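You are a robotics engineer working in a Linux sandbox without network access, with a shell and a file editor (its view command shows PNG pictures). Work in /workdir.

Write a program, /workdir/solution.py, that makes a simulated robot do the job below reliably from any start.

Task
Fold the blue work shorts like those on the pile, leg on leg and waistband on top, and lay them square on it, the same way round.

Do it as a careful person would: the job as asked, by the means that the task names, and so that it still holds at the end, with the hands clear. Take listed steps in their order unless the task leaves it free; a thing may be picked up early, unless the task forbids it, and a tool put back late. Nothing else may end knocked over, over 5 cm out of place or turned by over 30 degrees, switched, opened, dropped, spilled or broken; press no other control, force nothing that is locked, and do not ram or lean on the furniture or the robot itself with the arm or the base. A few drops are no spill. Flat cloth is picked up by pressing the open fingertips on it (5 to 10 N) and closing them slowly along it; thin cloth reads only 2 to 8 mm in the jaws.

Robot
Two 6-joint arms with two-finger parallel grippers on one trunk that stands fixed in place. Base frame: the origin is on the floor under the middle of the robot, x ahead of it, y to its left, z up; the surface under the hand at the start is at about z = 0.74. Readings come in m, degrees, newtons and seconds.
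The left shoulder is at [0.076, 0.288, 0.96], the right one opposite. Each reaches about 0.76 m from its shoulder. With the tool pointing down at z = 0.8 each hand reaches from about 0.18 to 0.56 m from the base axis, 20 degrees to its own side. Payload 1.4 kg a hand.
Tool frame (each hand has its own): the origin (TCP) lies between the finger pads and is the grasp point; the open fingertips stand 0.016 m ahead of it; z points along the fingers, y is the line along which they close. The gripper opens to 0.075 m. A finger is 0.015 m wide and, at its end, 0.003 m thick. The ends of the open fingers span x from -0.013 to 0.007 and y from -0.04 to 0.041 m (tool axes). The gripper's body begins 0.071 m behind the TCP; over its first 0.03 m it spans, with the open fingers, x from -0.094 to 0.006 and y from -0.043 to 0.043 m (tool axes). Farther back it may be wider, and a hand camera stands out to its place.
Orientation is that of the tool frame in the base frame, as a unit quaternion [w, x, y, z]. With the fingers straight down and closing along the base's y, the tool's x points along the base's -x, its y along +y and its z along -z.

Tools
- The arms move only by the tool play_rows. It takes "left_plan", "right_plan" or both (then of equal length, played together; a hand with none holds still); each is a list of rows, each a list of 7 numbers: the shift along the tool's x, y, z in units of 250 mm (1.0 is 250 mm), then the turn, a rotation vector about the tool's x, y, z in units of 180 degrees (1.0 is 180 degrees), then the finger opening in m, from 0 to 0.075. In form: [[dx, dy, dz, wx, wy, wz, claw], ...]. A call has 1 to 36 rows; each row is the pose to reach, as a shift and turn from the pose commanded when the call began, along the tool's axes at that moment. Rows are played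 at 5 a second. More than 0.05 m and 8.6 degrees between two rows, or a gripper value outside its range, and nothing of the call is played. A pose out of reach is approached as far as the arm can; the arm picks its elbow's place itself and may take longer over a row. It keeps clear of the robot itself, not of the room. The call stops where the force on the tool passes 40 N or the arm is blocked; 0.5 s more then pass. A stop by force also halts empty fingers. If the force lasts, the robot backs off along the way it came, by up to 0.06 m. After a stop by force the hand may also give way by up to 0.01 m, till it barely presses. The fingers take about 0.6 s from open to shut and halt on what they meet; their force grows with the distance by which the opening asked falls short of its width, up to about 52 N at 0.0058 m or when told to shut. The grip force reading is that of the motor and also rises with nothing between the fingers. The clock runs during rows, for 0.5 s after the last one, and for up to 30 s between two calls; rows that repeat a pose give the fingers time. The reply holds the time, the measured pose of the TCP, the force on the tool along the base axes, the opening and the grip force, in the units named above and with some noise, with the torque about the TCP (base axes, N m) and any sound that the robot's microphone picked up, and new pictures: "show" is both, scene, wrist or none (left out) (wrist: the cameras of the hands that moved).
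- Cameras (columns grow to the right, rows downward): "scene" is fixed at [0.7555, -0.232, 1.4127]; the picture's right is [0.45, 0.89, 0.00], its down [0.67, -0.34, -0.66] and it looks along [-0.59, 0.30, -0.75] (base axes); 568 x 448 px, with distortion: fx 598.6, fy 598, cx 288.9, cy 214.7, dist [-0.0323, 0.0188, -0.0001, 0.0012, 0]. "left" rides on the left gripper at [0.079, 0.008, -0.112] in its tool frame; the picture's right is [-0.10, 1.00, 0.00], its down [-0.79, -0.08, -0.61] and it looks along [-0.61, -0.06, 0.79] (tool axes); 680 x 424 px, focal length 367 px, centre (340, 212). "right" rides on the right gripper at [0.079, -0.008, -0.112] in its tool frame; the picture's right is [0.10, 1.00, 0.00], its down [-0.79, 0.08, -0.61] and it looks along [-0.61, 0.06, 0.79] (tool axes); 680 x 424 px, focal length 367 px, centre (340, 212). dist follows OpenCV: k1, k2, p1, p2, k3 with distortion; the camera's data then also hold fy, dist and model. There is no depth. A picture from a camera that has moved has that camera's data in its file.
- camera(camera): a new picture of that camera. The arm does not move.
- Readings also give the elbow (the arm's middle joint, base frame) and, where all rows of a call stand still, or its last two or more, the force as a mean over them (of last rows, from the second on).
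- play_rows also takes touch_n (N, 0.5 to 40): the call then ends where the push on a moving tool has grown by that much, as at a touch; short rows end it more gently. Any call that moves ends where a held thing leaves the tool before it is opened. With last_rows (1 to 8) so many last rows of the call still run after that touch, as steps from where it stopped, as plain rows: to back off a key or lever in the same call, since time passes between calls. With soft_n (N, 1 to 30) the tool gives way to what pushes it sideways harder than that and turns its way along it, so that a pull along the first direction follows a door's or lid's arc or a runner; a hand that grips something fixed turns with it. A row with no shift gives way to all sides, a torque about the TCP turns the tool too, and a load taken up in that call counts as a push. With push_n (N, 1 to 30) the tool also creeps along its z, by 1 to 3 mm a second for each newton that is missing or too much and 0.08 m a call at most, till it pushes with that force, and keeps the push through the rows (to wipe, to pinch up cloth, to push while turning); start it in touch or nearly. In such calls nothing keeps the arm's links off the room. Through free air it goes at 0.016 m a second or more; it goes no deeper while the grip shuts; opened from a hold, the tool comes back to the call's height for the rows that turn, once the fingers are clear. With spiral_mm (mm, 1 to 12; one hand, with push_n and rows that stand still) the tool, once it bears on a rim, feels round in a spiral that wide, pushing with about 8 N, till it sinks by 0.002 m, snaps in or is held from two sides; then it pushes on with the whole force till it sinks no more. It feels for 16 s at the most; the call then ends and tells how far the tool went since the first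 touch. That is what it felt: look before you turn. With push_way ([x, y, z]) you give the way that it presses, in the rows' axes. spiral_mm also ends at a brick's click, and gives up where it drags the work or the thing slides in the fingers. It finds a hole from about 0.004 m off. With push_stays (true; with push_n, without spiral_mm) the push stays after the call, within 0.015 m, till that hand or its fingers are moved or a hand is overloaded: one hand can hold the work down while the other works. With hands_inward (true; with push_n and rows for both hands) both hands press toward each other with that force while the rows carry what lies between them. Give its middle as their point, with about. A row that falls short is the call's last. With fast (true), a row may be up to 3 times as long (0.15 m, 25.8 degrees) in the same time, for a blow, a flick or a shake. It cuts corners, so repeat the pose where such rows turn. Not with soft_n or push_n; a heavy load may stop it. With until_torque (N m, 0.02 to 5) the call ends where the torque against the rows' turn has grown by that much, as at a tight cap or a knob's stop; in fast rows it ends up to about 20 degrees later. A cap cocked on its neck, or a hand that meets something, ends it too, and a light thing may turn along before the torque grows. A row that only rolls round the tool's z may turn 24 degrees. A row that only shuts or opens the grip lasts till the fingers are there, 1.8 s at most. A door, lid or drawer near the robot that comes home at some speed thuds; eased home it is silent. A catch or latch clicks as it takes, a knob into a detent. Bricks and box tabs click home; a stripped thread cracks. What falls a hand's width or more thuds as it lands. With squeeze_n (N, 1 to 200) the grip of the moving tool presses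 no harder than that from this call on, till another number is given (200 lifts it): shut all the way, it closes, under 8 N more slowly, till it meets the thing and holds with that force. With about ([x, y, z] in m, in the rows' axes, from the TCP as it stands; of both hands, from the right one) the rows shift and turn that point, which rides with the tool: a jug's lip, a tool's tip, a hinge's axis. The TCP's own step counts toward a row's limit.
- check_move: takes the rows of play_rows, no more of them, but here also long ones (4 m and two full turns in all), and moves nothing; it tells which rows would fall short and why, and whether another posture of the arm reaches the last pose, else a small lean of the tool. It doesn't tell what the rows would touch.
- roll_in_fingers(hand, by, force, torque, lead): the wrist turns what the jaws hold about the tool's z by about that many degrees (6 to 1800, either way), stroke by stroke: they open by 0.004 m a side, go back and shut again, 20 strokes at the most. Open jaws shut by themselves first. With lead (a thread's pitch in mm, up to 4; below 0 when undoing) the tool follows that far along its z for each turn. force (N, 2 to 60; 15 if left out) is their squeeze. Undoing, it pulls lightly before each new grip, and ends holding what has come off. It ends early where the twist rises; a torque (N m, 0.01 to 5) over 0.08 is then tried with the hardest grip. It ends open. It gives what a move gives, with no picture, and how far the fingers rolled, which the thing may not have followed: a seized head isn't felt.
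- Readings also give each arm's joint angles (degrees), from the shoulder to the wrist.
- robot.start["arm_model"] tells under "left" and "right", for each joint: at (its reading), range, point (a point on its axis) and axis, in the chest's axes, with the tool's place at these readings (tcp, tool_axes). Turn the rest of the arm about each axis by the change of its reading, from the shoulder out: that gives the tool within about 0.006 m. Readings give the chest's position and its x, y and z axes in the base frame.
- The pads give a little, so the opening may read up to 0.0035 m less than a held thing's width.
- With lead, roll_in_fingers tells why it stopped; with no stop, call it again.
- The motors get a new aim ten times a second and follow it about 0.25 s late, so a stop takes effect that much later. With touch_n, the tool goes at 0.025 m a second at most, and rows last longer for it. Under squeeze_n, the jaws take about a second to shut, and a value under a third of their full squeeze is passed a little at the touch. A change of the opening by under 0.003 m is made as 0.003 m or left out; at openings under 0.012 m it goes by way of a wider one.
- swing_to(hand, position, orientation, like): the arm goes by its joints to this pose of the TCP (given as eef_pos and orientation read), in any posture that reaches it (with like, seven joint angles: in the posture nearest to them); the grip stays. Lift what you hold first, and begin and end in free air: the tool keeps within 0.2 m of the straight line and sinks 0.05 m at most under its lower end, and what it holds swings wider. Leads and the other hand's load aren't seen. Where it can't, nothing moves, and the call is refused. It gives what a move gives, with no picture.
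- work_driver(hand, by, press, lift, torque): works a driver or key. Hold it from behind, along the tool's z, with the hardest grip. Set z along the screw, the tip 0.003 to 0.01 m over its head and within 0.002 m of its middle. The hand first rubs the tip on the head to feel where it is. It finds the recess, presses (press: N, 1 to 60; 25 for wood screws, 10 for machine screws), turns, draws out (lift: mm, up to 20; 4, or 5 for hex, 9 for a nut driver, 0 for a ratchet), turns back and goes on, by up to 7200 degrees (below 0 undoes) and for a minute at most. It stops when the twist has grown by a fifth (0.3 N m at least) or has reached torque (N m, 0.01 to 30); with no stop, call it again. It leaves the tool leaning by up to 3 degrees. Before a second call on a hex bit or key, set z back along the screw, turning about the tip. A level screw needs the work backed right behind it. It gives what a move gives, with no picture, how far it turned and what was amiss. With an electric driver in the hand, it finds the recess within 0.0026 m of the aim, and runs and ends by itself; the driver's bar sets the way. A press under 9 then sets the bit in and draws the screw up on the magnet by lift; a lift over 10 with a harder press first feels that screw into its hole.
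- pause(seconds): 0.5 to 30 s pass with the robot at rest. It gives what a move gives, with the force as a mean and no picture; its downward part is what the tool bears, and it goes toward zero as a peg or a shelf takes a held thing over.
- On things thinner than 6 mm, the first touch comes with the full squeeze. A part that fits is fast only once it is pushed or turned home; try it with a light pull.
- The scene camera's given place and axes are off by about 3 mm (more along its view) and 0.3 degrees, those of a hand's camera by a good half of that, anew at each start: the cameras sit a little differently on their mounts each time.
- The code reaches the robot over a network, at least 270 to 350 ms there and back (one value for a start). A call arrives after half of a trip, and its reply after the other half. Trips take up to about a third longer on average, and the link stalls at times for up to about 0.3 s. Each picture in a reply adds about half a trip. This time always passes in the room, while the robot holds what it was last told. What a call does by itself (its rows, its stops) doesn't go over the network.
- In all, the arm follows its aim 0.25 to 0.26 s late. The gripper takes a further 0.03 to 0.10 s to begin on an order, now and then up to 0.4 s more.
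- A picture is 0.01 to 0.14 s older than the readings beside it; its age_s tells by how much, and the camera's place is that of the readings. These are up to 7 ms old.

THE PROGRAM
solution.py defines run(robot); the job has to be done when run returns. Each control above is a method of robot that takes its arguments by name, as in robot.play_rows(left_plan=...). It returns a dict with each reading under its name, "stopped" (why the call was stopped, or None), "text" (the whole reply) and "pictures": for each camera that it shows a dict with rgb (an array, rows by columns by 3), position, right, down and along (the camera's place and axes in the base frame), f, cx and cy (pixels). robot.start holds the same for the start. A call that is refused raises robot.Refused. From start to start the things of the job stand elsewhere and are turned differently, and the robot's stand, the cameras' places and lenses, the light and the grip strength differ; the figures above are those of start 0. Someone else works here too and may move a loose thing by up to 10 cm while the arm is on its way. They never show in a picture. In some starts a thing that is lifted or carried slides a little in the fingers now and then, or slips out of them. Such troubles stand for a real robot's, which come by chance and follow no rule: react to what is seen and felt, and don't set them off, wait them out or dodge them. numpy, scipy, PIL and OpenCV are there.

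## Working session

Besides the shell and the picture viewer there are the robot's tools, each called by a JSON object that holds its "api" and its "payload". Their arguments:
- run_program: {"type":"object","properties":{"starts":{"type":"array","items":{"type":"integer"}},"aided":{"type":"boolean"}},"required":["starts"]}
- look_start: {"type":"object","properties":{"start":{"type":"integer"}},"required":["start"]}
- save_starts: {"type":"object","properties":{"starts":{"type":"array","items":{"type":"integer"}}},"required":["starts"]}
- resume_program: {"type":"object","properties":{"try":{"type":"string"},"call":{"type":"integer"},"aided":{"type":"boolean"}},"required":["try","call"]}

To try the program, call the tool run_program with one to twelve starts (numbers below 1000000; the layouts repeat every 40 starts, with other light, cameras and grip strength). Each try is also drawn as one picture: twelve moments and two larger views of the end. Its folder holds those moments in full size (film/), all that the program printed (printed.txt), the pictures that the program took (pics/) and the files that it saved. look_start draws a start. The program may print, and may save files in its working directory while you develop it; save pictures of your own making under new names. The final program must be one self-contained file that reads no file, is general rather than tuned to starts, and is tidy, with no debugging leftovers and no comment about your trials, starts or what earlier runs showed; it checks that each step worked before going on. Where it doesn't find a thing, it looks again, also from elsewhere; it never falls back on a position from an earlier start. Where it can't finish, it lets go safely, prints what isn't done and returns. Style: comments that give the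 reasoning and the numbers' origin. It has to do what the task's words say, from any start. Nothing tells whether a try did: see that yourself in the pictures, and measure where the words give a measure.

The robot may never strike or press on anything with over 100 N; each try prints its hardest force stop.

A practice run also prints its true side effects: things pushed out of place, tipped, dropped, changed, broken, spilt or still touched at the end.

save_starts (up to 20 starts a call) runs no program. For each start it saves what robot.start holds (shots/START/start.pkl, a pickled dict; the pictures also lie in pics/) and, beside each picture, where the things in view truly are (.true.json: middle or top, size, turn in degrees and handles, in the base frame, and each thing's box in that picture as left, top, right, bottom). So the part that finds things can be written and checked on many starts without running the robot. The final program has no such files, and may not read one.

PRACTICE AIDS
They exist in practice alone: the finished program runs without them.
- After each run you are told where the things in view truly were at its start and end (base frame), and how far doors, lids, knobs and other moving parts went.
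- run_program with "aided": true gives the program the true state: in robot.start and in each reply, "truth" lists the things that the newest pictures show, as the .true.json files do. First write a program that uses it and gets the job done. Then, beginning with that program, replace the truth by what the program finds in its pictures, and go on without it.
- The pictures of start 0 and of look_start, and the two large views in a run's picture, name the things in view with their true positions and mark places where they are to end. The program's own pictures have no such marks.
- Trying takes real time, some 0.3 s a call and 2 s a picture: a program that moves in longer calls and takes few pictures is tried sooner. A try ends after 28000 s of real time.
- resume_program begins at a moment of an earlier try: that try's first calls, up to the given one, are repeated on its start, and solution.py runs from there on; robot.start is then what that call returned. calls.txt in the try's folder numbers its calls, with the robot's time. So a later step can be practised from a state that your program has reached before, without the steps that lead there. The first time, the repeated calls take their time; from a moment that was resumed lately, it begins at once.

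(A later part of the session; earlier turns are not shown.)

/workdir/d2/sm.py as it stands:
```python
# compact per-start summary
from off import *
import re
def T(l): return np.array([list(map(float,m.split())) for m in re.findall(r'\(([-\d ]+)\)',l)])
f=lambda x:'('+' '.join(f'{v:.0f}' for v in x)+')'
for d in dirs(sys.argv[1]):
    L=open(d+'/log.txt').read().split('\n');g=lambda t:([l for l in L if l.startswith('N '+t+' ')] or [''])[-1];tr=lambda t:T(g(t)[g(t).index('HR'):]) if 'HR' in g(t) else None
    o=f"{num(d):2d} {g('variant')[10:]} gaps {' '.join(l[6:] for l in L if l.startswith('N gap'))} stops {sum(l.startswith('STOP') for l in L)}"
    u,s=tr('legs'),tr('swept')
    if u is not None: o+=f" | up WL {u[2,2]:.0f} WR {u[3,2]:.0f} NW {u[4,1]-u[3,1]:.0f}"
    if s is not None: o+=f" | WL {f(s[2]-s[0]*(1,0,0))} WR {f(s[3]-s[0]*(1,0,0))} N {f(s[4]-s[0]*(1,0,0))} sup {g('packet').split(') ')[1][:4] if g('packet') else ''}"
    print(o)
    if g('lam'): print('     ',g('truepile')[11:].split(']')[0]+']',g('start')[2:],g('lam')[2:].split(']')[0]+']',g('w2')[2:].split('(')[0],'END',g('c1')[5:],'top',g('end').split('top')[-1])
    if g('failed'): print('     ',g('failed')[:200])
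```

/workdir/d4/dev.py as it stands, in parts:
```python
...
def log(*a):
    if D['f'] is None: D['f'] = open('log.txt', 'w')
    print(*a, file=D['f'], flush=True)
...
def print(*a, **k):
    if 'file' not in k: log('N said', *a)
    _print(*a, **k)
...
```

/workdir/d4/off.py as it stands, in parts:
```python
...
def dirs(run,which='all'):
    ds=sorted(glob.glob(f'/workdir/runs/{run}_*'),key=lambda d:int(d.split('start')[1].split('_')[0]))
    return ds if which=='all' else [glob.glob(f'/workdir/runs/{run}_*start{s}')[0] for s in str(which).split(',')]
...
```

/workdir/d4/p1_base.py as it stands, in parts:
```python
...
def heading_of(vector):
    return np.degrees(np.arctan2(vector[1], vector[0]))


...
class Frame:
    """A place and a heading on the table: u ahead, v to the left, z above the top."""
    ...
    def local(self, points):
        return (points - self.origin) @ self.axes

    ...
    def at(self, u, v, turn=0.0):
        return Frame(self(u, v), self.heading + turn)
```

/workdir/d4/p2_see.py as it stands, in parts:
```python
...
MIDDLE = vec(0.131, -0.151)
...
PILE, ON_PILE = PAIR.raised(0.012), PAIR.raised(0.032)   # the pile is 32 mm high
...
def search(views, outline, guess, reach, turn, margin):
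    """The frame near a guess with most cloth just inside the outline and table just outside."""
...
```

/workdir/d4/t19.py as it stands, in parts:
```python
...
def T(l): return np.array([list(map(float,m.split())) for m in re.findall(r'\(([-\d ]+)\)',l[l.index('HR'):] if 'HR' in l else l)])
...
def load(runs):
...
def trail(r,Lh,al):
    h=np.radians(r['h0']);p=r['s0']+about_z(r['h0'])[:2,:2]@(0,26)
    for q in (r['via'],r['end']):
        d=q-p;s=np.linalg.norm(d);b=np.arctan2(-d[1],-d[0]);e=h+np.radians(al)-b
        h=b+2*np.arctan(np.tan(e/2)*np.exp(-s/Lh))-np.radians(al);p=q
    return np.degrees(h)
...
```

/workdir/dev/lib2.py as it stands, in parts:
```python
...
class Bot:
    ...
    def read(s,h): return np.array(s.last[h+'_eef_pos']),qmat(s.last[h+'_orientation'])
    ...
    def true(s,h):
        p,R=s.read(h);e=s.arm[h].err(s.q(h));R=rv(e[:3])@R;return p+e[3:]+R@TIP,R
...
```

```bash
cd /workdir/d4; for s in 152 159; do echo == $s; grep -v '^     T' ../runs/023_start$s/log.txt | grep -B3 -A3 '^STOP' | cut -c1-260; done; grep -l "^STOP" ../runs/0[12]*/log.txt | wc -l; grep -h "^STOP" ../runs/01[6-9]*/log.txt ../runs/02*/log.txt | cut -c1-250
```

```text
== 152
[46.7|332] fold_leg/pinch |l [380 387 803] e[2 0 1] F[0 0 0] g44.8 q[-18 30 105 47 91 34]
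N conflict pinch HEM_CORNER 0.0
[49.6|352] fold_leg/pinch |l [379 387 742] e[0 0 0] F[ 0 1 11] g44.8 q[-18 38 108 35 91 34]
STOP fold_leg/pinch a move was stopped: stopped in row 4 (left hand): the held thing left the tool; the commanded pose is now the measured one []
[52.2|389] fold_leg/pinch |l [379 385 743] e[0 0 0] F[0 0 1] g21.3 q[-18 38 108 35 90 34]
[54.8|434] fold_leg/pinch |l [377 387 742] e[-1 0 0] F[ 0 0 14] g2.1 q[-18 38 108 35 91 34]
[56.9|467] fold_leg/pinch |l [378 387 767] e[ 0 0 -5] F[ 3 1 -1] g2.1 q[-18 35 107 40 91 34]
N gap 2.1
[63.0|565] fold_leg/carry |l [644 -77 758] e[4 4 4] F[-2 0 2] g2.1 q[31 90 16 28 90 31]
STOP fold_leg a move was stopped: out of reach ['reach, approached as far as the arm can: row 1 (row 1: the arm is stretched; short by 0.007 m and 0.0 degrees)']
[64.8|596] fold_leg |l [640 -77 743] e[0 0 0] F[ 0 0 -1] g30.1 q[31 91 16 28 90 31]
N said Trouble while laying leg on leg: a move was stopped: out of reach.
[66.6|614] finish/let_go |l [639 -77 848] e[ -1 1 -12] F[-3 1 0] g30.1 q[31 75 26 31 89 31]
== 159
[60.4|528] fold_leg/pinch |l [375 395 769] e[-1 -4 -3] F[ 0 0 -2] g3.6 q[-21 36 105 42 89 33]
N gap 3.6
[66.5|624] fold_leg/carry |l [639 -67 752] e[-6 7 -2] F[-2 2 2] g3.3 q[30 89 16 31 88 32]
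STOP fold_leg a move was stopped: out of reach ['reach, approached as far as the arm can: row 1 (row 1: the arm is stretched; short by 0.008 m and 0.0 degrees)']
[68.4|652] fold_leg |l [649 -74 760] e[0 0 0] F[ 2 -1 0] g30.4 q[30 90 17 27 88 32]
N said Trouble while laying leg on leg: a move was stopped: out of reach.
[70.3|676] finish/let_go |l [652 -76 861] e[ 3 -3 1] F[-2 0 1] g30.4 q[30 79 16 34 88 32]
--
[134.2|1083] unroll_band/look/look_from_both_sides |l [450 233 950] e[ 4 0 -2] F[ 6 -2 2] g0.0 q[ 15 36 60 87 90 -66] |r [ 447 -143 953] e[0 0 1] F[-3 -2 -2] g0.0 q[ 27 34 62 78 89 -54]
N PAIR_WITHOUT_BAND.unroll_band (366 188 1.0) 0.97 0.0 HR(197 -307 2) HL(187 -292 25) WL(165 -159 44) WR(153 -182 28) N(119 -19 24) top 49
[137.1|1087] unroll_band |l [429 91 837] e[ 1 2 -3] F[ 2 -1 0] g0.0 q[ 39 30 101 33 105 -55]
STOP unroll_band a move was stopped: out of reach ['ach, approached as far as the arm can: row 21 (row 21: the arm is stretched; short by 0.009 m and 0.0 degrees)']
[142.2|1133] unroll_band |l [648 90 823] e[0 0 0] F[-2 2 1] g0.0 q[ 26 80 16 59 103 -68]
N said Trouble while flattening the waistband: a move was stopped: out of reach.
[143.7|1135] finish/let_go |l [646 92 853] e[-3 2 -7] F[-2 1 0] g0.0 q[ 26 69 30 52 103 -68]
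44
STOP fold_leg/pinch a move was stopped: stopped in row 6 (left hand): the held thing left the tool; the commanded pose is now the measured one []
STOP fold_leg/pinch a move was stopped: stopped in row 6 (left hand): the held thing left the tool; the commanded pose is now the measured one []
STOP fold_leg/pinch a move was stopped: stopped in row 5 (left hand): the held thing left the tool; the commanded pose is now the measured one []
STOP fold_leg/pinch a move was stopped: stopped in row 6 (left hand): the held thing left the tool; the commanded pose is now the measured one []
STOP fold_leg/pinch a move was stopped: stopped in row 3 (left hand): the held thing left the tool; the commanded pose is now the measured one []
STOP fold_leg/pinch a move was stopped: stopped in row 4 (left hand): the held thing left the tool; the commanded pose is now the measured one []
STOP fold_leg/pinch a move was stopped: stopped in row 4 (left hand): the held thing left the tool; the commanded pose is now the measured one []
STOP fold_leg/pinch a move was stopped: stopped in row 6 (left hand): the held thing left the tool; the commanded pose is now the measured one []
STOP fold_leg/pinch a move was stopped: stopped in row 6 (left hand): the held thing left the tool; the commanded pose is now the measured one []
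STOP fold_leg/pinch a move was stopped: stopped in row 3 (left hand): the held thing left the tool; the commanded pose is now the measured one []
STOP fold_leg/pinch a move was stopped: stopped in row 4 (left hand): the held thing left the tool; the commanded pose is now the measured one []
STOP fold_leg/pinch a move was stopped: stopped in row 6 (left hand): the held thing left the tool; the commanded pose is now the measured one []
STOP fold_leg/pinch a move was stopped: stopped in row 5 (left hand): the held thing left the tool; the commanded pose is now the measured one []
STOP fold_leg/pinch a move was stopped: stopped in row 4 (left hand): the held thing left the tool; the commanded pose is now the measured one []
STOP fold_leg a move was stopped: out of reach ['reach, approached as far as the arm can: row 1 (row 1: the arm is stretched; short by 0.007 m and 0.0 degrees)']
STOP fold_leg a move was stopped: out of reach ['reach, approached as far as the arm can: row 1 (row 1: the arm is stretched; short by 0.008 m and 0.0 degrees)']
STOP unroll_band a move was stopped: out of reach ['ach, approached as far as the arm can: row 21 (row 21: the arm is stretched; short by 0.009 m and 0.0 degrees)']
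```

```bash
cd /workdir/d4; cat dry.py; cat sm.py; cat t12.py
```

```text
# kinematic dry run: perfect arm, locate() returns its guess
import inspect,sys,pickle,os,numpy as np
os.makedirs('/tmp/dry',exist_ok=True);os.chdir('/tmp/dry')
exec(open('/workdir/dev/piles.txt').read())
src=open('/workdir/solution.py').read()
for k in map(int,sys.argv[1].split(',')):
    G={};exec(src,G);st=pickle.load(open(f'/workdir/shots/{k}/start.pkl','rb'));Rot=G['Rotation']
    class R:
        start=st
        class Refused(Exception): pass
        def __init__(s):
            s.arm={h:G['Arm'](st['arm_model'][h],np.array(st['chest position'])) for h in G['HANDS']};s.r=dict(st);s.q={h:s.arm[h].at.copy() for h in s.arm};s.pose={}
            for h in s.arm: w,x,y,z=st[h+'_orientation'];s.pose[h]=(np.array(st[h+'_eef_pos']),Rot.from_quat([x,y,z,w]).as_matrix())
        def play_rows(s,show=None,**k):
            r=s.r=dict(s.r)
            for h in s.arm:
                if h+'_plan' not in k: continue
                rows=np.array(k[h+'_plan']);p0,R0=s.pose[h];pp,RR=p0,R0;bad=[];zs=[p0[2]];assert 1<=len(rows)<=36 and rows[:,6].min()>=0 and rows[:,6].max()<=0.075
                for row in rows:
                    p=p0+R0@row[:3]*0.25;Q=R0@G['rotation'](row[3:6]*np.pi);d=np.linalg.norm(p-pp);a=np.degrees(np.linalg.norm(G['rotation_vector'](RR.T@Q)))
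                    if d>0.05 or a>8.6: print(' ROW too long',round(d,3),round(a,1),r['clock'],p.round(3),np.degrees(s.q[h]).round(),[f.function for f in inspect.stack()[1:9]])
                    q,ok=s.arm[h].inverse(p,Q,s.q[h]);s.q[h]=q;pp,RR=p,Q;e=np.linalg.norm(s.arm[h].forward(q)[0]-p)
                    lim=np.degrees(np.minimum(q-s.arm[h].least,s.arm[h].most-q))
                    if not ok and (e>0.009 or lim[5]<0.1): bad.append((round(e,3),p.round(2).tolist(),np.degrees(q).round().tolist()))
                    zs.append(p[2])
                who=[f.function for f in inspect.stack()[1:9] if f.function not in('move','run','<module>')]
                if bad: print(' noreach',h,len(bad),max(bad),who)
                if 'travel' in who and min(zs)<min(zs[0],zs[-1])-0.01 and min(zs)<0.85: print(' dips',np.round([zs[0],min(zs),zs[-1]],3),who)
                s.pose[h]=(p,Q);x,y,z,w=Rot.from_matrix(Q).as_quat();r[h+'_eef_pos']=p;r[h+'_orientation']=[w,x,y,z];r[h+'_finger_gap']=max(row[6],0.008 if p[2]<0.99 and row[6]==0 and any(f.function in('pinch','carry') for f in inspect.stack()[1:6]) else 0);r[h+'_joint angles']=np.degrees(np.insert(q,2,0))
            r['clock']+=len(rows)/5+0.9;return r
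    rob=R();b=G['Bot'](rob);V=[G['View'](st['pictures'][c]) for c in ('left','right','scene')];flat=G['search'](V,G['FLAT'],G['Frame']((0.22,0),0),0.24,30,0.03);flat=G['Frame'](flat.origin,4)
    G['Bot'].view=lambda s,c:None;G['search']=lambda *a:flat;G['calibrate']=lambda v,f:(f,{h:np.zeros(12) for h in G['HANDS']});G['support']=lambda *a:1.0;G['conflict']=lambda *a:0;G['evidence']=lambda *a:np.ones(3)
    x,y,a={**PILES,17:(0.381,-0.518,-84),25:(0.454,-0.515,-112),22:(0.382,-0.611,-76),15:(0.397,-0.581,-72),19:(0.475,-0.62,-109),18:(0.405,-0.541,-76)}.get(k,(0.4,-0.5,-90));PF=G['Frame']((x,y),a+90).at(-0.131,0.158);G['locate']=lambda v,o,g,*a,**k:PF if inspect.stack()[1].function=='find_pile' else g;G['fit']=lambda v,o,g,*a:g
    print('start',k);G['run'](rob);print('  clock',round(rob.r['clock']),np.round(G.get('LEANS',0)))
# compact per-start summary: sm.py RUN [p][d][e]
import sys,re,glob,numpy as np
def T(l): return np.array([list(map(float,m.split())) for m in re.findall(r'\(([-\d ]+)\)',l[l.index('HR'):] if 'HR' in l else l)])
f=lambda x:'('+' '.join(f'{v:.0f}' for v in x)+')'
W=sys.argv[2] if len(sys.argv)>2 else 'pe'
for d in sorted(glob.glob(f'/workdir/runs/{sys.argv[1]}_*'),key=lambda d:int(d.split('start')[1])):
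    L=open(d+'/log.txt').read().split('\n');G=lambda t:[l for l in L if l.startswith('N '+t+' ')];g=lambda t:(G(t) or [''])[-1]
    o=f"{d.split('start')[1]} {g('variant')[10:]}"
    if 'g' in W: o+=f" gaps {' '.join(l[6:] for l in G('gap'))} stops {sum(l.startswith('STOP') for l in L)}"
    if 'p' in W:
        for l in G('ploughed'):
            if 'HR' in l: s=T(l);o+=' |'+''.join(f(s[i]) for i in (2,3,4))
        l=g('BODY.unroll_band')
        if 'HR' in l: s=T(l);o+=' hem'+f(s[0])+f(s[1])+f' N{s[4,0]:.0f}'
    if 'd' in W:
        o+=' '+g('start')[8:].split('(')[0]
        for l in G('drag'):
            if 'HR' in l: s=T(l);o+=' |'+f(np.array(l.split('[')[1].split(']')[0].split(),float))+f(s[0])+f(s[1])
    if 'e' in W and 'HR' in g('end'):
        s=T(g('end'));c=T(g('c1'));p=np.array(g('truepile').split('[')[1].split(']')[0].split(),float)
        o+=f" END over n{-c[:,0].min():.0f} f{c[:,0].max()-262:.0f} r{-302-c[:,1].min():.0f} l{c[:,1].max():.0f} HR{f(s[0])} HL{f(s[1])} W{f(s[2])}{f(s[3])} N{f(s[4])} top{g('end').split('top')[-1]} pile{f(p)}"
    if 't' in W: o+=' '+g('start')[8:].split('(')[0]+' | '.join(l[11:].split('HR')[0].replace('true','t') for l in G('top'))
    print(' '.join(o.split()))
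    for l in G('failed')+G('said'): print('     ',l[:200])
from off import *
import re
f=lambda x:'('+' '.join(f'{v:.0f}' for v in x)+')'
def T(l): return np.array([list(map(float,m.split())) for m in re.findall(r'\(([-\d ]+)\)',l[l.index('HR'):] if 'HR' in l else l)])
for run in sys.argv[1].split(','):
  for d in dirs(run):
    L=open(d+'/log.txt').read().split('\n');g=lambda t:([l for l in L if l.startswith('N '+t+' ')] or [''])[-1]
    if 'HR' not in g('end'): continue
    p=np.array(g('truepile').split('[')[1].split(']')[0].split(),float);Q=Frame(MIDDLE+p[:2]/1000,p[2]).at(*-MIDDLE)
    loc=lambda c:Q.local(np.c_[c[:,:2]/1000,c[:,2]*0])[:,:2]*1000
    c=loc(T(g('c1')));s=loc(T(g('end')));M=np.array([(0,0),(0,-279),(194,-302),(262,0)]);C=np.array([c[np.argmin(np.linalg.norm(c-m,axis=1))] for m in M])
    a,b=M-M.mean(0),C-C.mean(0);h=np.degrees(np.arctan2((a[:,0]*b[:,1]-a[:,1]*b[:,0]).sum(),(a*b).sum()))
    print(run,num(d),g('variant')[10:16],f'h {h:.1f}',*[f(x) for x in C-M],'N',f(s[4]-(262,0)),f'near {heading_of(C[0]-C[1])-90:.0f} left {heading_of(C[3]-C[0]):.0f} right {heading_of(C[2]-C[1])+6.8:.0f}')
```

```bash
cd /workdir/d4; cat > t30.py <<'E'
from t19 import *
for P in ((190,49),(250,58),(345,68)):
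    f=lambda u=205,h0=35,via=(262,-104):trail(dict(h0=h0,s0=np.array([u,70.]),via=np.array(via,float),end=np.array([20.,-261])),*P)
    print(P,'base',round(f(),1),'u-50',round(f(155)-f(),1),'h0-10',round(f(h0=25)-f(),1),'via v-10',round(f(via=(262,-114))-f(),1),'via u-20',round(f(via=(242,-104))-f(),1),'via u-20,v-20',round(f(via=(242,-124))-f(),1))
R=load(['019','020','022','023']);h=np.array([r['h']-trail(r,345,68) for r in R])
dist=np.array([np.linalg.norm(Frame(r['pile'][:2]/1000,r['pile'][2]).at(*-MIDDLE)(0.205,0.07)[:2]-(0.076,-0.288)) for r in R])
for i in np.argsort(dist): print(R[i]['run'],R[i]['s'],round(dist[i],3),round(h[i],1),end=' | ')
E
python3 t30.py
```

```text
(190, 49) base 0.9 u-50 3.0 h0-10 -1.3 via v-10 -0.7 via u-20 1.8 via u-20,v-20 0.4
(250, 58) base -0.2 u-50 3.5 h0-10 -2.2 via v-10 -0.5 via u-20 1.4 via u-20,v-20 0.4
(345, 68) base 0.7 u-50 3.7 h0-10 -3.6 via v-10 -0.3 via u-20 1.0 via u-20,v-20 0.4
023 92 0.318 -1.7 | 022 38 0.319 -2.0 | 023 45 0.322 0.3 | 020 33 0.327 -1.3 | 019 73 0.327 3.4 | 022 12 0.329 -1.9 | 019 52 0.33 -4.0 | 020 17 0.347 0.7 | 023 43 0.376 -0.5 | 020 29 0.38 -2.0 | 020 31 0.381 -3.6 | 022 35 0.382 0.4 | 023 44 0.383 -0.8 | 019 69 0.383 -0.8 | 023 42 0.392 -2.4 | 022 39 0.397 3.3 | 022 119 0.398 2.8 | 020 79 0.399 1.1 | 020 74 0.4 -0.6 | 019 74 0.4 5.1 | 023 75 0.4 -3.4 | 022 34 0.401 3.3 | 023 159 0.406 1.7 | 023 114 0.412 -3.9 | 022 36 0.415 -1.6 | 022 112 0.418 3.4 | 020 72 0.419 -0.9 | 023 152 0.419 -0.1 | 020 26 0.419 -1.8 | 019 70 0.42 0.2 | 019 72 0.42 4.0 | 020 32 0.42 -2.5 | 019 66 0.421 -1.4 | 020 30 0.421 1.5 | 023 41 0.425 -0.2 | 020 28 0.444 -3.1 | 019 68 0.445 -0.1 | 019 64 0.458 1.9 | 022 104 0.459 2.2 | 022 37 0.461 0.1 | 019 65 0.532 -1.0 | 022 105 0.533 3.4 | 022 99 0.547 3.4 | 020 59 0.547 4.3 | 
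```

```bash
cd /workdir; ls d2 d3 dev | tr '\n' ' '; grep -n -i -E "def (nudge|square|adjust|correct|trim|tidy|push|shove|settle)[a-z_]*" d2/*.py d3/*.py d4/*.py d4/old7/*.py dev/*.py | cut -c1-150 | head -30; ls runs | cut -c1-3 | uniq -c | tr '\n' ' '
```

```text
d2: dev.py dry.py lg.sh mk.sh off.py ov.py p1_base.py p2_see.py p3_move.py p4_steps.py sm.py sym.py t1.py t2.py t3.py t4.py t5.py t6.py t7.py t8.py t9.py vis.py x1.py  d3: dev.py dry.py lg.sh mk.sh off.py ov.py p1_base.py p2_see.py p3_move.py p4_steps.py sm.py t1.py t2.py t3.py t4.py t5.py t6.py t7.py t8.py x2.py  dev: a1.py a2.py a3.py a4.py a5.py a6.py consts.txt crop.py e1.py e2.py e3.py e4.py e5.py e6.py e7.py e8.py e9.py h1.py h2.py hv.py kin.py lg.sh lib0.py lib1.py lib2.py mk.sh mont.py outline.npy outline2.npy ov.py pattern.txt piles.txt q1.py q2.py q3.py util.py views.pkl vis.py d2/p2_see.py:104:    def correct(self, twist):
d3/p2_see.py:108:    def correct(self, twist):
d3/p4_steps.py:311:def square_up(bot, job):
d4/p2_see.py:125:    def correct(self, twist):
d4/old7/p2_see.py:125:    def correct(self, twist):
dev/h1.py:52:def push(b,h,p,q,f=8,op=0.05,turn=0,tag='push',yaw=None):
      1 002       1 004       4 005       5 006      10 007       8 008       9 009       8 010       8 011       8 012      10 013      12 014      12 015      12 016      12 017      12 018      12 019      12 020      12 021      12 022      12 023 
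```

```bash
cd /workdir; sed -n 305,335p d3/p4_steps.py; grep -l square_up runs/*/log.txt | tr '\n' ' '; for f in $(grep -l "square_up/glide" runs/*/log.txt | head -12); do echo == $f; grep -E "^N top|square_up/glide" $f | cut -c1-200; done
```

```text
        carry(bot, "right", [reach(bot, "right", tip, axes)]); log('N drag', np.round(pile.local(bot.fingertips('right')[0]) * 1000), truth_line(pile), 'C', corners_line(pile))
    opened, drawn, lifted = (reach(bot, "right", end - by * pile.u + up(z), axes, 0.035)
                             for by, z in ((0.01, 0.054), (0.045, 0.06), (0.045, 0.13)))
    bot.move(0.02, right=[opened, Way(), drawn, lifted])


def square_up(bot, job):
    pile = job.pile
    for last in (False, False, True):
        top = fit(look_down(bot, *job.outlook), ON_PILE, pile, (0.05, 0.04, 0.03, 0.02, 0.015, 0.012, 0.012), job.before)
        off = max(np.linalg.norm(top(*corner) - pile(*corner)) for corner in PACKET.points[::20])
        seen_top(bot, pile, top, off)
        if off < K["off"] or last:
            return
        glide(bot, "right", top(0.11, -0.14), pile(0.11, -0.14), pile.heading - top.heading, force=K["gforce"], height=0.04)
runs/016_start18/log.txt runs/016_start8/log.txt runs/017_start0/log.txt runs/017_start10/log.txt runs/017_start15/log.txt runs/017_start17/log.txt runs/017_start18/log.txt runs/017_start19/log.txt runs/017_start21/log.txt runs/017_start22/log.txt runs/017_start23/log.txt runs/017_start24/log.txt runs/017_start25/log.txt runs/017_start8/log.txt runs/018_start0/log.txt runs/018_start10/log.txt runs/018_start15/log.txt runs/018_start18/log.txt runs/018_start19/log.txt runs/018_start21/log.txt runs/018_start22/log.txt runs/018_start23/log.txt runs/018_start24/log.txt runs/018_start25/log.txt runs/018_start8/log.txt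 == runs/018_start0/log.txt
N top seen [-2  5  6 24] true [-5 11  4] HR(217 -284 36) HL(205 -284 50) WL(268 -160 36) WR(249 -182 58) N(249 -1 62) top 64
[190.8|1243] square_up/glide |r [ 419 -541 844] e[1 2 4] F[-2 2 0] g69.7 q[-33 50 60 70 91 -1]
[194.2|1272] square_up/glide |r [ 423 -546 839] e[ 3 0 -1] F[ 0 1 -1] g69.7 q[-34 53 57 71 91 4]
N top seen [-2  4  5 22] true [-5 11  4] HR(217 -284 36) HL(205 -284 50) WL(268 -160 36) WR(249 -182 58) N(248 0 62) top 64
[205.5|1286] square_up/glide |r [ 420 -544 845] e[3 0 5] F[ 1 0 -1] g70.3 q[-34 51 59 70 91 -1]
[209.0|1318] square_up/glide |r [ 423 -545 839] e[ 3 1 -1] F[ 0 1 -2] g70.3 q[-34 53 57 71 91 4]
N top seen [-2  4  6 23] true [-5 11  4] HR(217 -284 36) HL(205 -284 50) WL(268 -160 36) WR(249 -182 58) N(249 -1 62) top 64
== runs/018_start10/log.txt
N top seen [-4 -7  4 21] true [-9  0  3] HR(197 -305 34) HL(191 -296 52) WL(247 -163 36) WR(226 -187 66) N(232 -7 62) top 74
[211.2|1352] square_up/glide |r [ 377 -614 844] e[3 0 4] F[0 0 0] g70.4 q[-44 53 54 74 91 1]
[215.1|1374] square_up/glide |r [ 378 -606 837] e[ 0 -1 -3] F[-1 0 -2] g69.4 q[-44 53 56 73 91 6]
N top seen [-5 -7  4 21] true [-9  0  3] HR(197 -305 34) HL(191 -296 52) WL(247 -163 36) WR(227 -186 67) N(232 -7 61) top 75
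[227.5|1387] square_up/glide |r [ 374 -613 845] e[2 1 5] F[-6 5 0] g70.1 q[-45 53 54 75 91 2]
[231.4|1406] square_up/glide |r [ 379 -605 838] e[ 1 0 -2] F[-1 0 0] g70.1 q[-44 53 57 73 91 6]
N top seen [-5 -7  3 21] true [-9  0  3] HR(197 -305 34) HL(191 -296 52) WL(247 -163 36) WR(227 -186 68) N(233 -7 61) top 75
== runs/018_start18/log.txt
N top seen [-7  4  8 34] true [-10  14   6] HR(220 -279 35) HL(211 -284 53) WL(268 -155 36) WR(253 -171 50) N(241 13 59) top 62
[197.3|1253] square_up/glide |r [ 362 -534 840] e[-2 1 0] F[-1 1 1] g69.6 q[-37 38 82 60 91 -6]
[200.8|1282] square_up/glide |r [ 370 -534 836] e[-2 1 -4] F[ 0 0 -2] g69.6 q[-37 40 80 61 90 2]
N top seen [-8  4  8 34] true [-10  14   6] HR(220 -279 35) HL(211 -284 53) WL(268 -155 36) WR(254 -172 51) N(240 12 59) top 62
[212.8|1297] square_up/glide |r [ 365 -535 844] e[2 1 4] F[-3 3 0] g69.9 q[-37 38 82 60 90 -6]
[216.3|1322] square_up/glide |r [ 370 -536 837] e[-2 -1 -3] F[ 3 -2 -1] g69.9 q[-37 40 80 61 91 2]
N top seen [-8  4  7 34] true [-10  14   6] HR(220 -279 35) HL(211 -284 53) WL(268 -155 36) WR(254 -172 51) N(240 12 59) top 63
== runs/018_start19/log.txt
N top seen [-7 17 12 56] true [-11  18  11] HR(229 -265 34) HL(217 -260 54) WL(258 -112 40) WR(249 -152 50) N(223 27 46) top 67
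[209.8|1420] square_up/glide |r [ 435 -590 843] e[0 0 3] F[ 6 -4 1] g70.2 q[-37 59 42 73 90 -7]
[213.7|1444] square_up/glide |r [ 441 -602 837] e[ 2 3 -4] F[ 7 -5 0] g70.2 q[-38 60 43 70 91 4]
N top seen [-7 15 11 54] true [-11  17  11] HR(229 -265 34) HL(217 -260 54) WL(258 -112 39) WR(249 -153 49) N(223 26 45) top 66
[225.2|1456] square_up/glide |r [ 438 -589 844] e[4 3 3] F[ 5 -5 1] g70.2 q[-37 60 42 74 91 -6]
[229.1|1477] square_up/glide |r [ 442 -600 837] e[ 2 5 -4] F[-3 2 0] g70.2 q[-38 60 43 70 91 4]
N top seen [-8 15 11 53] true [-11  17  11] HR(229 -265 34) HL(217 -260 54) WL(258 -112 39) WR(249 -153 49) N(223 26 45) top 66
== runs/018_start21/log.txt
N top seen [-3 -1  6 24] true [-6  8  5] HR(205 -286 35) HL(198 -285 51) WL(252 -157 35) WR(237 -179 52) N(233 4 61) top 63
[205.6|1252] square_up/glide |r [ 403 -619 843] e[-2 3 3] F[-1 1 -1] g70.2 q[-43 58 45 76 89 -3]
[209.1|1282] square_up/glide |r [ 406 -617 835] e[-3 2 -6] F[-3 2 0] g70.2 q[-43 60 44 76 89 4]
N top seen [-3 -1  6 23] true [-5  8  5] HR(205 -286 35) HL(198 -285 51) WL(252 -157 35) WR(237 -180 53) N(233 4 61) top 63
[220.6|1296] square_up/glide |r [ 405 -623 846] e[1 0 6] F[ 2 -1 1] g70.0 q[-43 58 44 76 89 -3]
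[224.1|1320] square_up/glide |r [ 406 -618 836] e[-3 1 -5] F[-2 3 -1] g70.0 q[-43 59 46 75 89 3]
N top seen [-3 -1  6 24] true [-5  8  5] HR(205 -286 35) HL(198 -285 51) WL(252 -157 35) WR(237 -180 53) N(233 4 61) top 63
== runs/018_start22/log.txt
N top seen [-9 19 11 56] true [-12  23  10] HR(233 -267 36) HL(211 -259 56) WL(265 -109 34) WR(253 -160 42) N(231 24 43) top 62
[220.4|1391] square_up/glide |r [ 331 -598 842] e[0 0 2] F[1 0 1] g69.6 q[-48 42 74 61 88 -6]
[224.3|1417] square_up/glide |r [ 342 -611 836] e[-2 -1 -4] F[ 0 -1 -2] g69.6 q[-48 47 67 64 89 5]
N top seen [-9 16 11 53] true [-12  22  10] HR(233 -267 36) HL(211 -259 56) WL(265 -109 34) WR(253 -161 41) N(231 21 43) top 62
[235.7|1429] square_up/glide |r [ 331 -602 843] e[ 0 -1 3] F[ 4 -2 0] g69.6 q[-48 42 73 62 88 -6]
[239.7|1448] square_up/glide |r [ 342 -609 836] e[-2 1 -4] F[-2 2 -1] g69.6 q[-48 46 68 63 89 5]
N top seen [-9 17 10 52] true [-12  22  10] HR(233 -267 36) HL(211 -259 56) WL(265 -109 34) WR(253 -162 41) N(232 20 43) top 63
== runs/018_start23/log.txt
N top seen [-6  0  6 24] true [-10   4   5] HR(205 -300 33) HL(200 -289 59) WL(262 -164 34) WR(243 -186 43) N(240 -1 61) top 63
[200.2|1354] square_up/glide |r [ 378 -517 842] e[2 0 2] F[ 1 -1 1] g70.1 q[-34 38 82 61 92 -3]
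[204.5|1387] square_up/glide |r [ 381 -518 837] e[-2 -2 -3] F[ 2 -2 1] g70.1 q[-34 40 80 62 92 3]
N top seen [-7  0  5 23] true [-10   4   5] HR(205 -300 33) HL(200 -289 59) WL(262 -164 34) WR(243 -186 43) N(240 -1 60) top 62
[216.4|1401] square_up/glide |r [ 375 -517 842] e[0 1 2] F[0 0 2] g70.2 q[-34 37 82 61 91 -3]
[220.7|1426] square_up/glide |r [ 381 -517 836] e[-2 -1 -4] F[ 0 -1 -2] g70.2 q[-34 39 80 61 92 2]
N top seen [-7  0  5 23] true [-9  3  5] HR(205 -300 33) HL(200 -289 59) WL(262 -164 34) WR(243 -187 44) N(240 -2 60) top 61
== runs/018_start24/log.txt
N top seen [-6 -2  4 20] true [-7  3  3] HR(203 -299 35) HL(193 -299 54) WL(269 -169 34) WR(248 -191 44) N(247 -5 62) top 63
[190.3|1179] square_up/glide |r [ 364 -538 842] e[1 0 2] F[ 3 -2 1] g69.7 q[-37 38 82 60 92 -4]
[193.8|1210] square_up/glide |r [ 367 -537 837] e[-3 -1 -3] F[0 0 0] g69.7 q[-37 40 80 60 92 1]
N top seen [-6 -2  4 20] true [-7  3  3] HR(203 -299 35) HL(193 -299 54) WL(269 -169 34) WR(247 -191 44) N(247 -5 62) top 63
[205.7|1225] square_up/glide |r [ 363 -539 843] e[-1 0 3] F[1 0 1] g70.3 q[-37 38 81 61 92 -4]
[209.1|1251] square_up/glide |r [ 370 -538 836] e[-1 -1 -4] F[-2 1 -1] g70.3 q[-37 40 80 61 92 1]
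N top seen [-6 -2  4 20] true [-7  3  3] HR(203 -299 35) HL(193 -299 54) WL(269 -169 34) WR(247 -191 44) N(247 -5 62) top 63
== runs/018_start25/log.txt
N top seen [-3  6  8 34] true [-9  5  7] HR(211 -291 34) HL(203 -286 54) WL(270 -141 37) WR(254 -177 46) N(237 7 60) top 60
[194.1|1294] square_up/glide |r [ 431 -489 841] e[-1 2 1] F[-3 1 -1] g69.8 q[-27 46 68 68 88 -6]
[198.1|1329] square_up/glide |r [ 433 -493 833] e[-2 1 -7] F[-2 1 -1] g69.8 q[-28 48 67 67 88 1]
N top seen [-3  4  8 33] true [-9  6  7] HR(211 -291 34) HL(203 -286 54) WL(269 -141 37) WR(254 -177 47) N(237 7 60) top 60
[210.6|1344] square_up/glide |r [ 429 -490 840] e[-2 2 0] F[ 2 -2 1] g70.2 q[-28 46 68 67 88 -6]
[214.5|1369] square_up/glide |r [ 434 -492 835] e[-1 2 -5] F[-3 1 -1] g70.2 q[-28 48 67 67 88 1]
N top seen [-3  4  8 33] true [-9  6  7] HR(211 -291 34) HL(203 -286 54) WL(269 -142 37) WR(254 -177 47) N(237 7 60) top 60
== runs/018_start8/log.txt
N top seen [-5  3  8 32] true [-10   0   4] HR(216 -289 33) HL(197 -274 50) WL(254 -152 39) WR(236 -189 42) N(236 -7 59) top 61
[198.2|1304] square_up/glide |r [ 405 -470 840] e[-2 -2 0] F[-3 1 0] g70.3 q[-26 38 82 60 89 -1]
[202.5|1350] square_up/glide |r [ 412 -468 836] e[-2 -2 -4] F[-3 2 0] g70.3 q[-27 40 80 60 89 6]
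N top seen [-7  1  7 30] true [-9 -1  4] HR(216 -289 33) HL(197 -274 51) WL(254 -152 38) WR(236 -189 42) N(235 -7 59) top 59
[215.2|1366] square_up/glide |r [ 406 -471 843] e[ 0 -1 3] F[-5 2 1] g69.5 q[-27 37 82 60 88 0]
[219.6|1393] square_up/glide |r [ 410 -468 838] e[-3 -2 -2] F[-1 0 -1] g69.5 q[-27 39 81 60 89 6]
N top seen [-6  1  7 30] true [-9 -1  4] HR(216 -289 33) HL(197 -274 51) WL(254 -152 38) WR(236 -190 42) N(236 -7 59) top 59
```

```bash
cd /workdir/d4; cat > t31.py <<'E'
from t19 import *
X=[]
for r in load(['020','022','023']):
    d=dirs(r['run'],r['s'])[0];L=open(d+'/log.txt').read().split('\n')
    I=[i for i,l in enumerate(L) if 'pull_onto_pile/carry' in l and l.startswith('[')]
    pl=list(map(float,[l for l in L if l.startswith('N PILE.')][-1].split('(')[1].split(')')[0].split()))
    P=Frame(r['pile'][:2]/1000,pl[2]+(2.3 if r['run']>='022' else 2.0)).at(*-MIDDLE)
    o=[];row=[]
    for i in I+[I[-1]+2]:
        if not L[i+1].startswith('     T'): continue
        c=P.local(T(L[i+1])/1000)*1000;hand=P.local(np.array(re.search(r'\|r \[([-\d ]+)\]',L[i]).group(1).split(),float)/1000)*1000
        row.append((heading_of(c[4]-hand),heading_of(c[4]-c[0]),c[4],hand));o.append(f'N({c[4,0]:.0f} {c[4,1]:.0f}) HR({c[0,0]:.0f} {c[0,1]:.0f}) a{row[-1][0]:.0f} b{row[-1][1]:.0f}')
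    if len(row)==5:
        X.append([r['h']]+[x[0] for x in row[:4]]+[x[1] for x in row])
        if r['run']=='023': print(r['s'],round(r['h'],1),*o[1:4],sep=' | ')
X=np.array(X);print(len(X),X.mean(0).round(1),X.std(0).round(1),np.corrcoef(X.T)[0].round(2),sep='\n')
for k in (2,3,4,6,7): p=np.polyfit(X[:,k],X[:,0],1);print(k,p.round(2),np.std(X[:,0]-np.polyval(p,X[:,k])).round(2))
E
python3 t31.py
```

```text
41 | 0.4 | N(230 226) HR(410 -39) a96 b124 | N(294 86) HR(289 -217) a59 b89 | N(253 -9) HR(203 -309) a48 b81
42 | -2.2 | N(252 232) HR(412 -45) a92 b120 | N(317 79) HR(286 -223) a54 b84 | N(276 -18) HR(204 -312) a45 b76
43 | 0.4 | N(252 223) HR(406 -60) a93 b119 | N(301 86) HR(284 -225) a58 b87 | N(260 -8) HR(194 -307) a48 b78
44 | -0.5 | N(238 238) HR(406 -48) a94 b120 | N(302 94) HR(282 -227) a58 b87 | N(264 -3) HR(193 -312) a48 b77
45 | 0.8 | N(243 218) HR(419 -41) a94 b124 | N(305 81) HR(296 -217) a57 b88 | N(258 -15) HR(212 -308) a47 b81
75 | -3.4 | N(255 246) HR(411 -36) a92 b119 | N(326 89) HR(286 -213) a55 b82 | N(292 -4) HR(215 -296) a46 b75
92 | -1.3 | N(252 226) HR(415 -38) a92 b122 | N(313 75) HR(292 -219) a55 b86 | N(269 -25) HR(207 -313) a44 b78
114 | -3.7 | N(257 228) HR(411 -49) a91 b119 | N(323 75) HR(282 -226) a53 b82 | N(281 -28) HR(196 -322) a43 b74
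152 | 0.1 | N(231 225) HR(410 -47) a95 b123 | N(297 83) HR(287 -222) a58 b88 | N(253 -8) HR(198 -312) a48 b80
159 | 1.4 | N(245 219) HR(412 -28) a93 b124 | N(303 79) HR(297 -204) a57 b89 | N(258 -20) HR(212 -299) a46 b81
34
[  0.4  75.4  93.5  56.3  46.3 105.8 123.2  87.6  79.3  79.3]
[2.5 2.9 1.7 2.4 2.4 2.7 3.2 3.  3.  3. ]
[1.   0.19 0.55 0.67 0.69 0.56 0.7  0.95 0.89 0.9 ]
2 [  0.78 -72.76] 2.07
3 [  0.7  -38.86] 1.83
4 [  0.73 -33.17] 1.78
6 [  0.55 -67.11] 1.76
7 [  0.79 -68.83] 0.77
```

```bash
cd /workdir/d4; python3 t12.py 022,023; python3 - <<'E'
import json,glob
f=sorted(glob.glob('/workdir/shots/0/**/*.true.json',recursive=True))
for x in f[:3]:
    for t in json.load(open(x)) if isinstance(json.load(open(x)),list) else json.load(open(x)).get('things',[]): print({k:v for k,v in t.items() if k!='box'})
    break
E
grep -h "folded" /workdir/runs/023_start41/calls.txt | head -2; python3 - <<'E'
import pickle,glob
p=pickle.load(open(sorted(glob.glob('/workdir/runs/023_start41/s*checkresult*'))[-1],'rb'))
for t in p['read']['truth']: print({k:v for k,v in t.items() if k!='box'})
E
```

```text
022 12 As h -0.3 (-3 3) (-2 6) (-4 -6) (1 8) N (-2 1) near 0 left 1 right -4
022 34 Ap h 3.5 (-10 -8) (-2 -0) (11 -1) (-17 15) N (-21 -4) near 2 left 5 right 0
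022 35 As h 0.2 (25 20) (12 9) (30 6) (17 20) N (11 -9) near -3 left 0 right -0
022 36 Bs h -1.6 (8 14) (-3 18) (-1 11) (8 11) N (7 8) near -2 left -1 right -2
022 37 Ap h 1.2 (-2 -3) (-1 1) (11 -8) (-8 2) N (-12 -12) near 0 left 1 right -2
022 38 Bp h -0.1 (3 0) (4 1) (6 -9) (4 1) N (2 -12) near 0 left 0 right -3
022 39 Ap h 2.4 (-9 3) (-2 5) (11 2) (-10 17) N (-15 -2) near 1 left 3 right -0
022 99 Bs h 3.9 (-5 4) (6 5) (15 7) (-12 32) N (-15 10) near 2 left 6 right 1
022 104 Bp h 2.2 (-10 9) (10 -5) (-11 1) (-13 19) N (-15 13) near 4 left 2 right 1
022 105 Bp h 4.5 (-14 10) (16 -3) (-3 7) (-16 36) N (-16 30) near 6 left 6 right 3
022 112 Bp h 2.8 (-18 9) (-9 13) (5 10) (-25 19) N (-29 7) near 2 left 2 right -0
022 119 Bs h 2.2 (-3 4) (-3 -0) (15 1) (-15 8) N (-21 -11) near 0 left 1 right 1
023 41  h 0.3 (-7 1) (-10 2) (1 -5) (-13 -2) N (-16 -8) near -1 left -1 right -2
023 42  h -2.9 (8 5) (-4 4) (-3 -10) (10 -11) N (6 -19) near -3 left -4 right -4
023 43  h -0.1 (-0 -0) (-6 1) (-10 -5) (-6 11) N (-9 -6) near -1 left 2 right -2
023 44  h -0.6 (-4 1) (-6 3) (-10 -9) (-4 4) N (-6 -1) near -0 left 1 right -3
023 45  h 1.6 (-5 2) (-2 1) (12 -0) (-10 3) N (-13 -10) near 1 left 0 right 0
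023 75  h -3.2 (28 12) (10 17) (19 2) (29 -4) N (27 -7) near -4 left -3 right -4
023 92  h -1.5 (-0 -2) (-8 -1) (2 -11) (2 -14) N (-2 -25) near -2 left -3 right -2
023 114  h -3.6 (11 -5) (-3 -5) (-5 -24) (14 -20) N (10 -32) near -3 left -3 right -6
023 139  h 3.6 (-13 -4) (6 -2) (12 8) (-5 16) N (-10 2) near 4 left 4 right 3
023 152  h -0.0 (-4 -1) (-11 2) (-5 -9) (-16 -1) N (-17 -7) near -1 left 0 right -3
023 159  h 1.5 (-3 1) (-3 -0) (12 6) (-5 4) N (-10 -18) near -0 left 1 right 2
{'name': 'blue work shorts', 'centre': [0.476, -0.05, 0.743], 'corners': [[0.249, -0.261, 0.751], [0.735, -0.35, 0.746], [0.691, 0.283, 0.746], [0.221, 0.131, 0.747]], 'top_z': 0.758, 'own_corners': [[0.735, -0.35, 0.746], [0.691, 0.283, 0.746], [0.221, 0.131, 0.747], [0.249, -0.261, 0.751]], 'lies_open': 1.0, 'neck': [0.235, -0.067, 0.742]}
{'name': 'folded blue shorts', 'centre': [0.446, -0.565, 0.764], 'size': [0.317, 0.278, 0.016], 'yaw': -101.0, 'tilt': 0, 'foot_top_z': [0.756, 0.772]}
{'name': 'folded blue shorts', 'centre': [0.431, -0.554, 0.748], 'size': [0.317, 0.278, 0.016], 'yaw': -104.0, 'tilt': 0, 'foot_top_z': [0.737, 0.758]}
{'name': 'blue work shorts', 'centre': [0.361, -0.411, 0.781], 'corners': [[0.414, -0.597, 0.774], [0.525, -0.308, 0.782], [0.274, -0.255, 0.788], [0.219, -0.528, 0.792]], 'top_z': 0.801, 'own_corners': [[0.414, -0.597, 0.774], [0.406, -0.599, 0.787], [0.5, -0.478, 0.774], [0.481, -0.49, 0.787]], 'lies_open': 0.31, 'neck': [0.521, -0.313, 0.8]}
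{'name': 'folded blue shorts', 'centre': [0.381, -0.431, 0.764], 'size': [0.317, 0.278, 0.016], 'yaw': -101.0, 'tilt': 0, 'foot_top_z': [0.756, 0.772]}
{'name': 'folded blue shorts', 'centre': [0.366, -0.42, 0.748], 'size': [0.317, 0.278, 0.016], 'yaw': -104.0, 'tilt': 0, 'foot_top_z': [0.737, 0.758]}
```

```bash
cd /workdir/d4; grep -c "^N drag" ../runs/0{17,18,19,20,22}_*/log.txt | cut -d/ -f3,4 | awk -F'[_:]' '{print $1, $NF}' | sort | uniq -c; grep -h "^N drag" ../runs/019_start7[03]/log.txt | cut -c1-250;  grep -h "^N c1" ../runs/019_start7[03]/log.txt
```

```text
     12 017 4
      1 018 0
     11 018 4
     12 019 0
     12 020 0
     12 022 0
N c1 (210 -307 31) (263 -11 48) (6 -0 49) (1 -279 50)
N c1 (2 -283 54) (215 -303 34) (267 -15 42) (14 -2 40)
```

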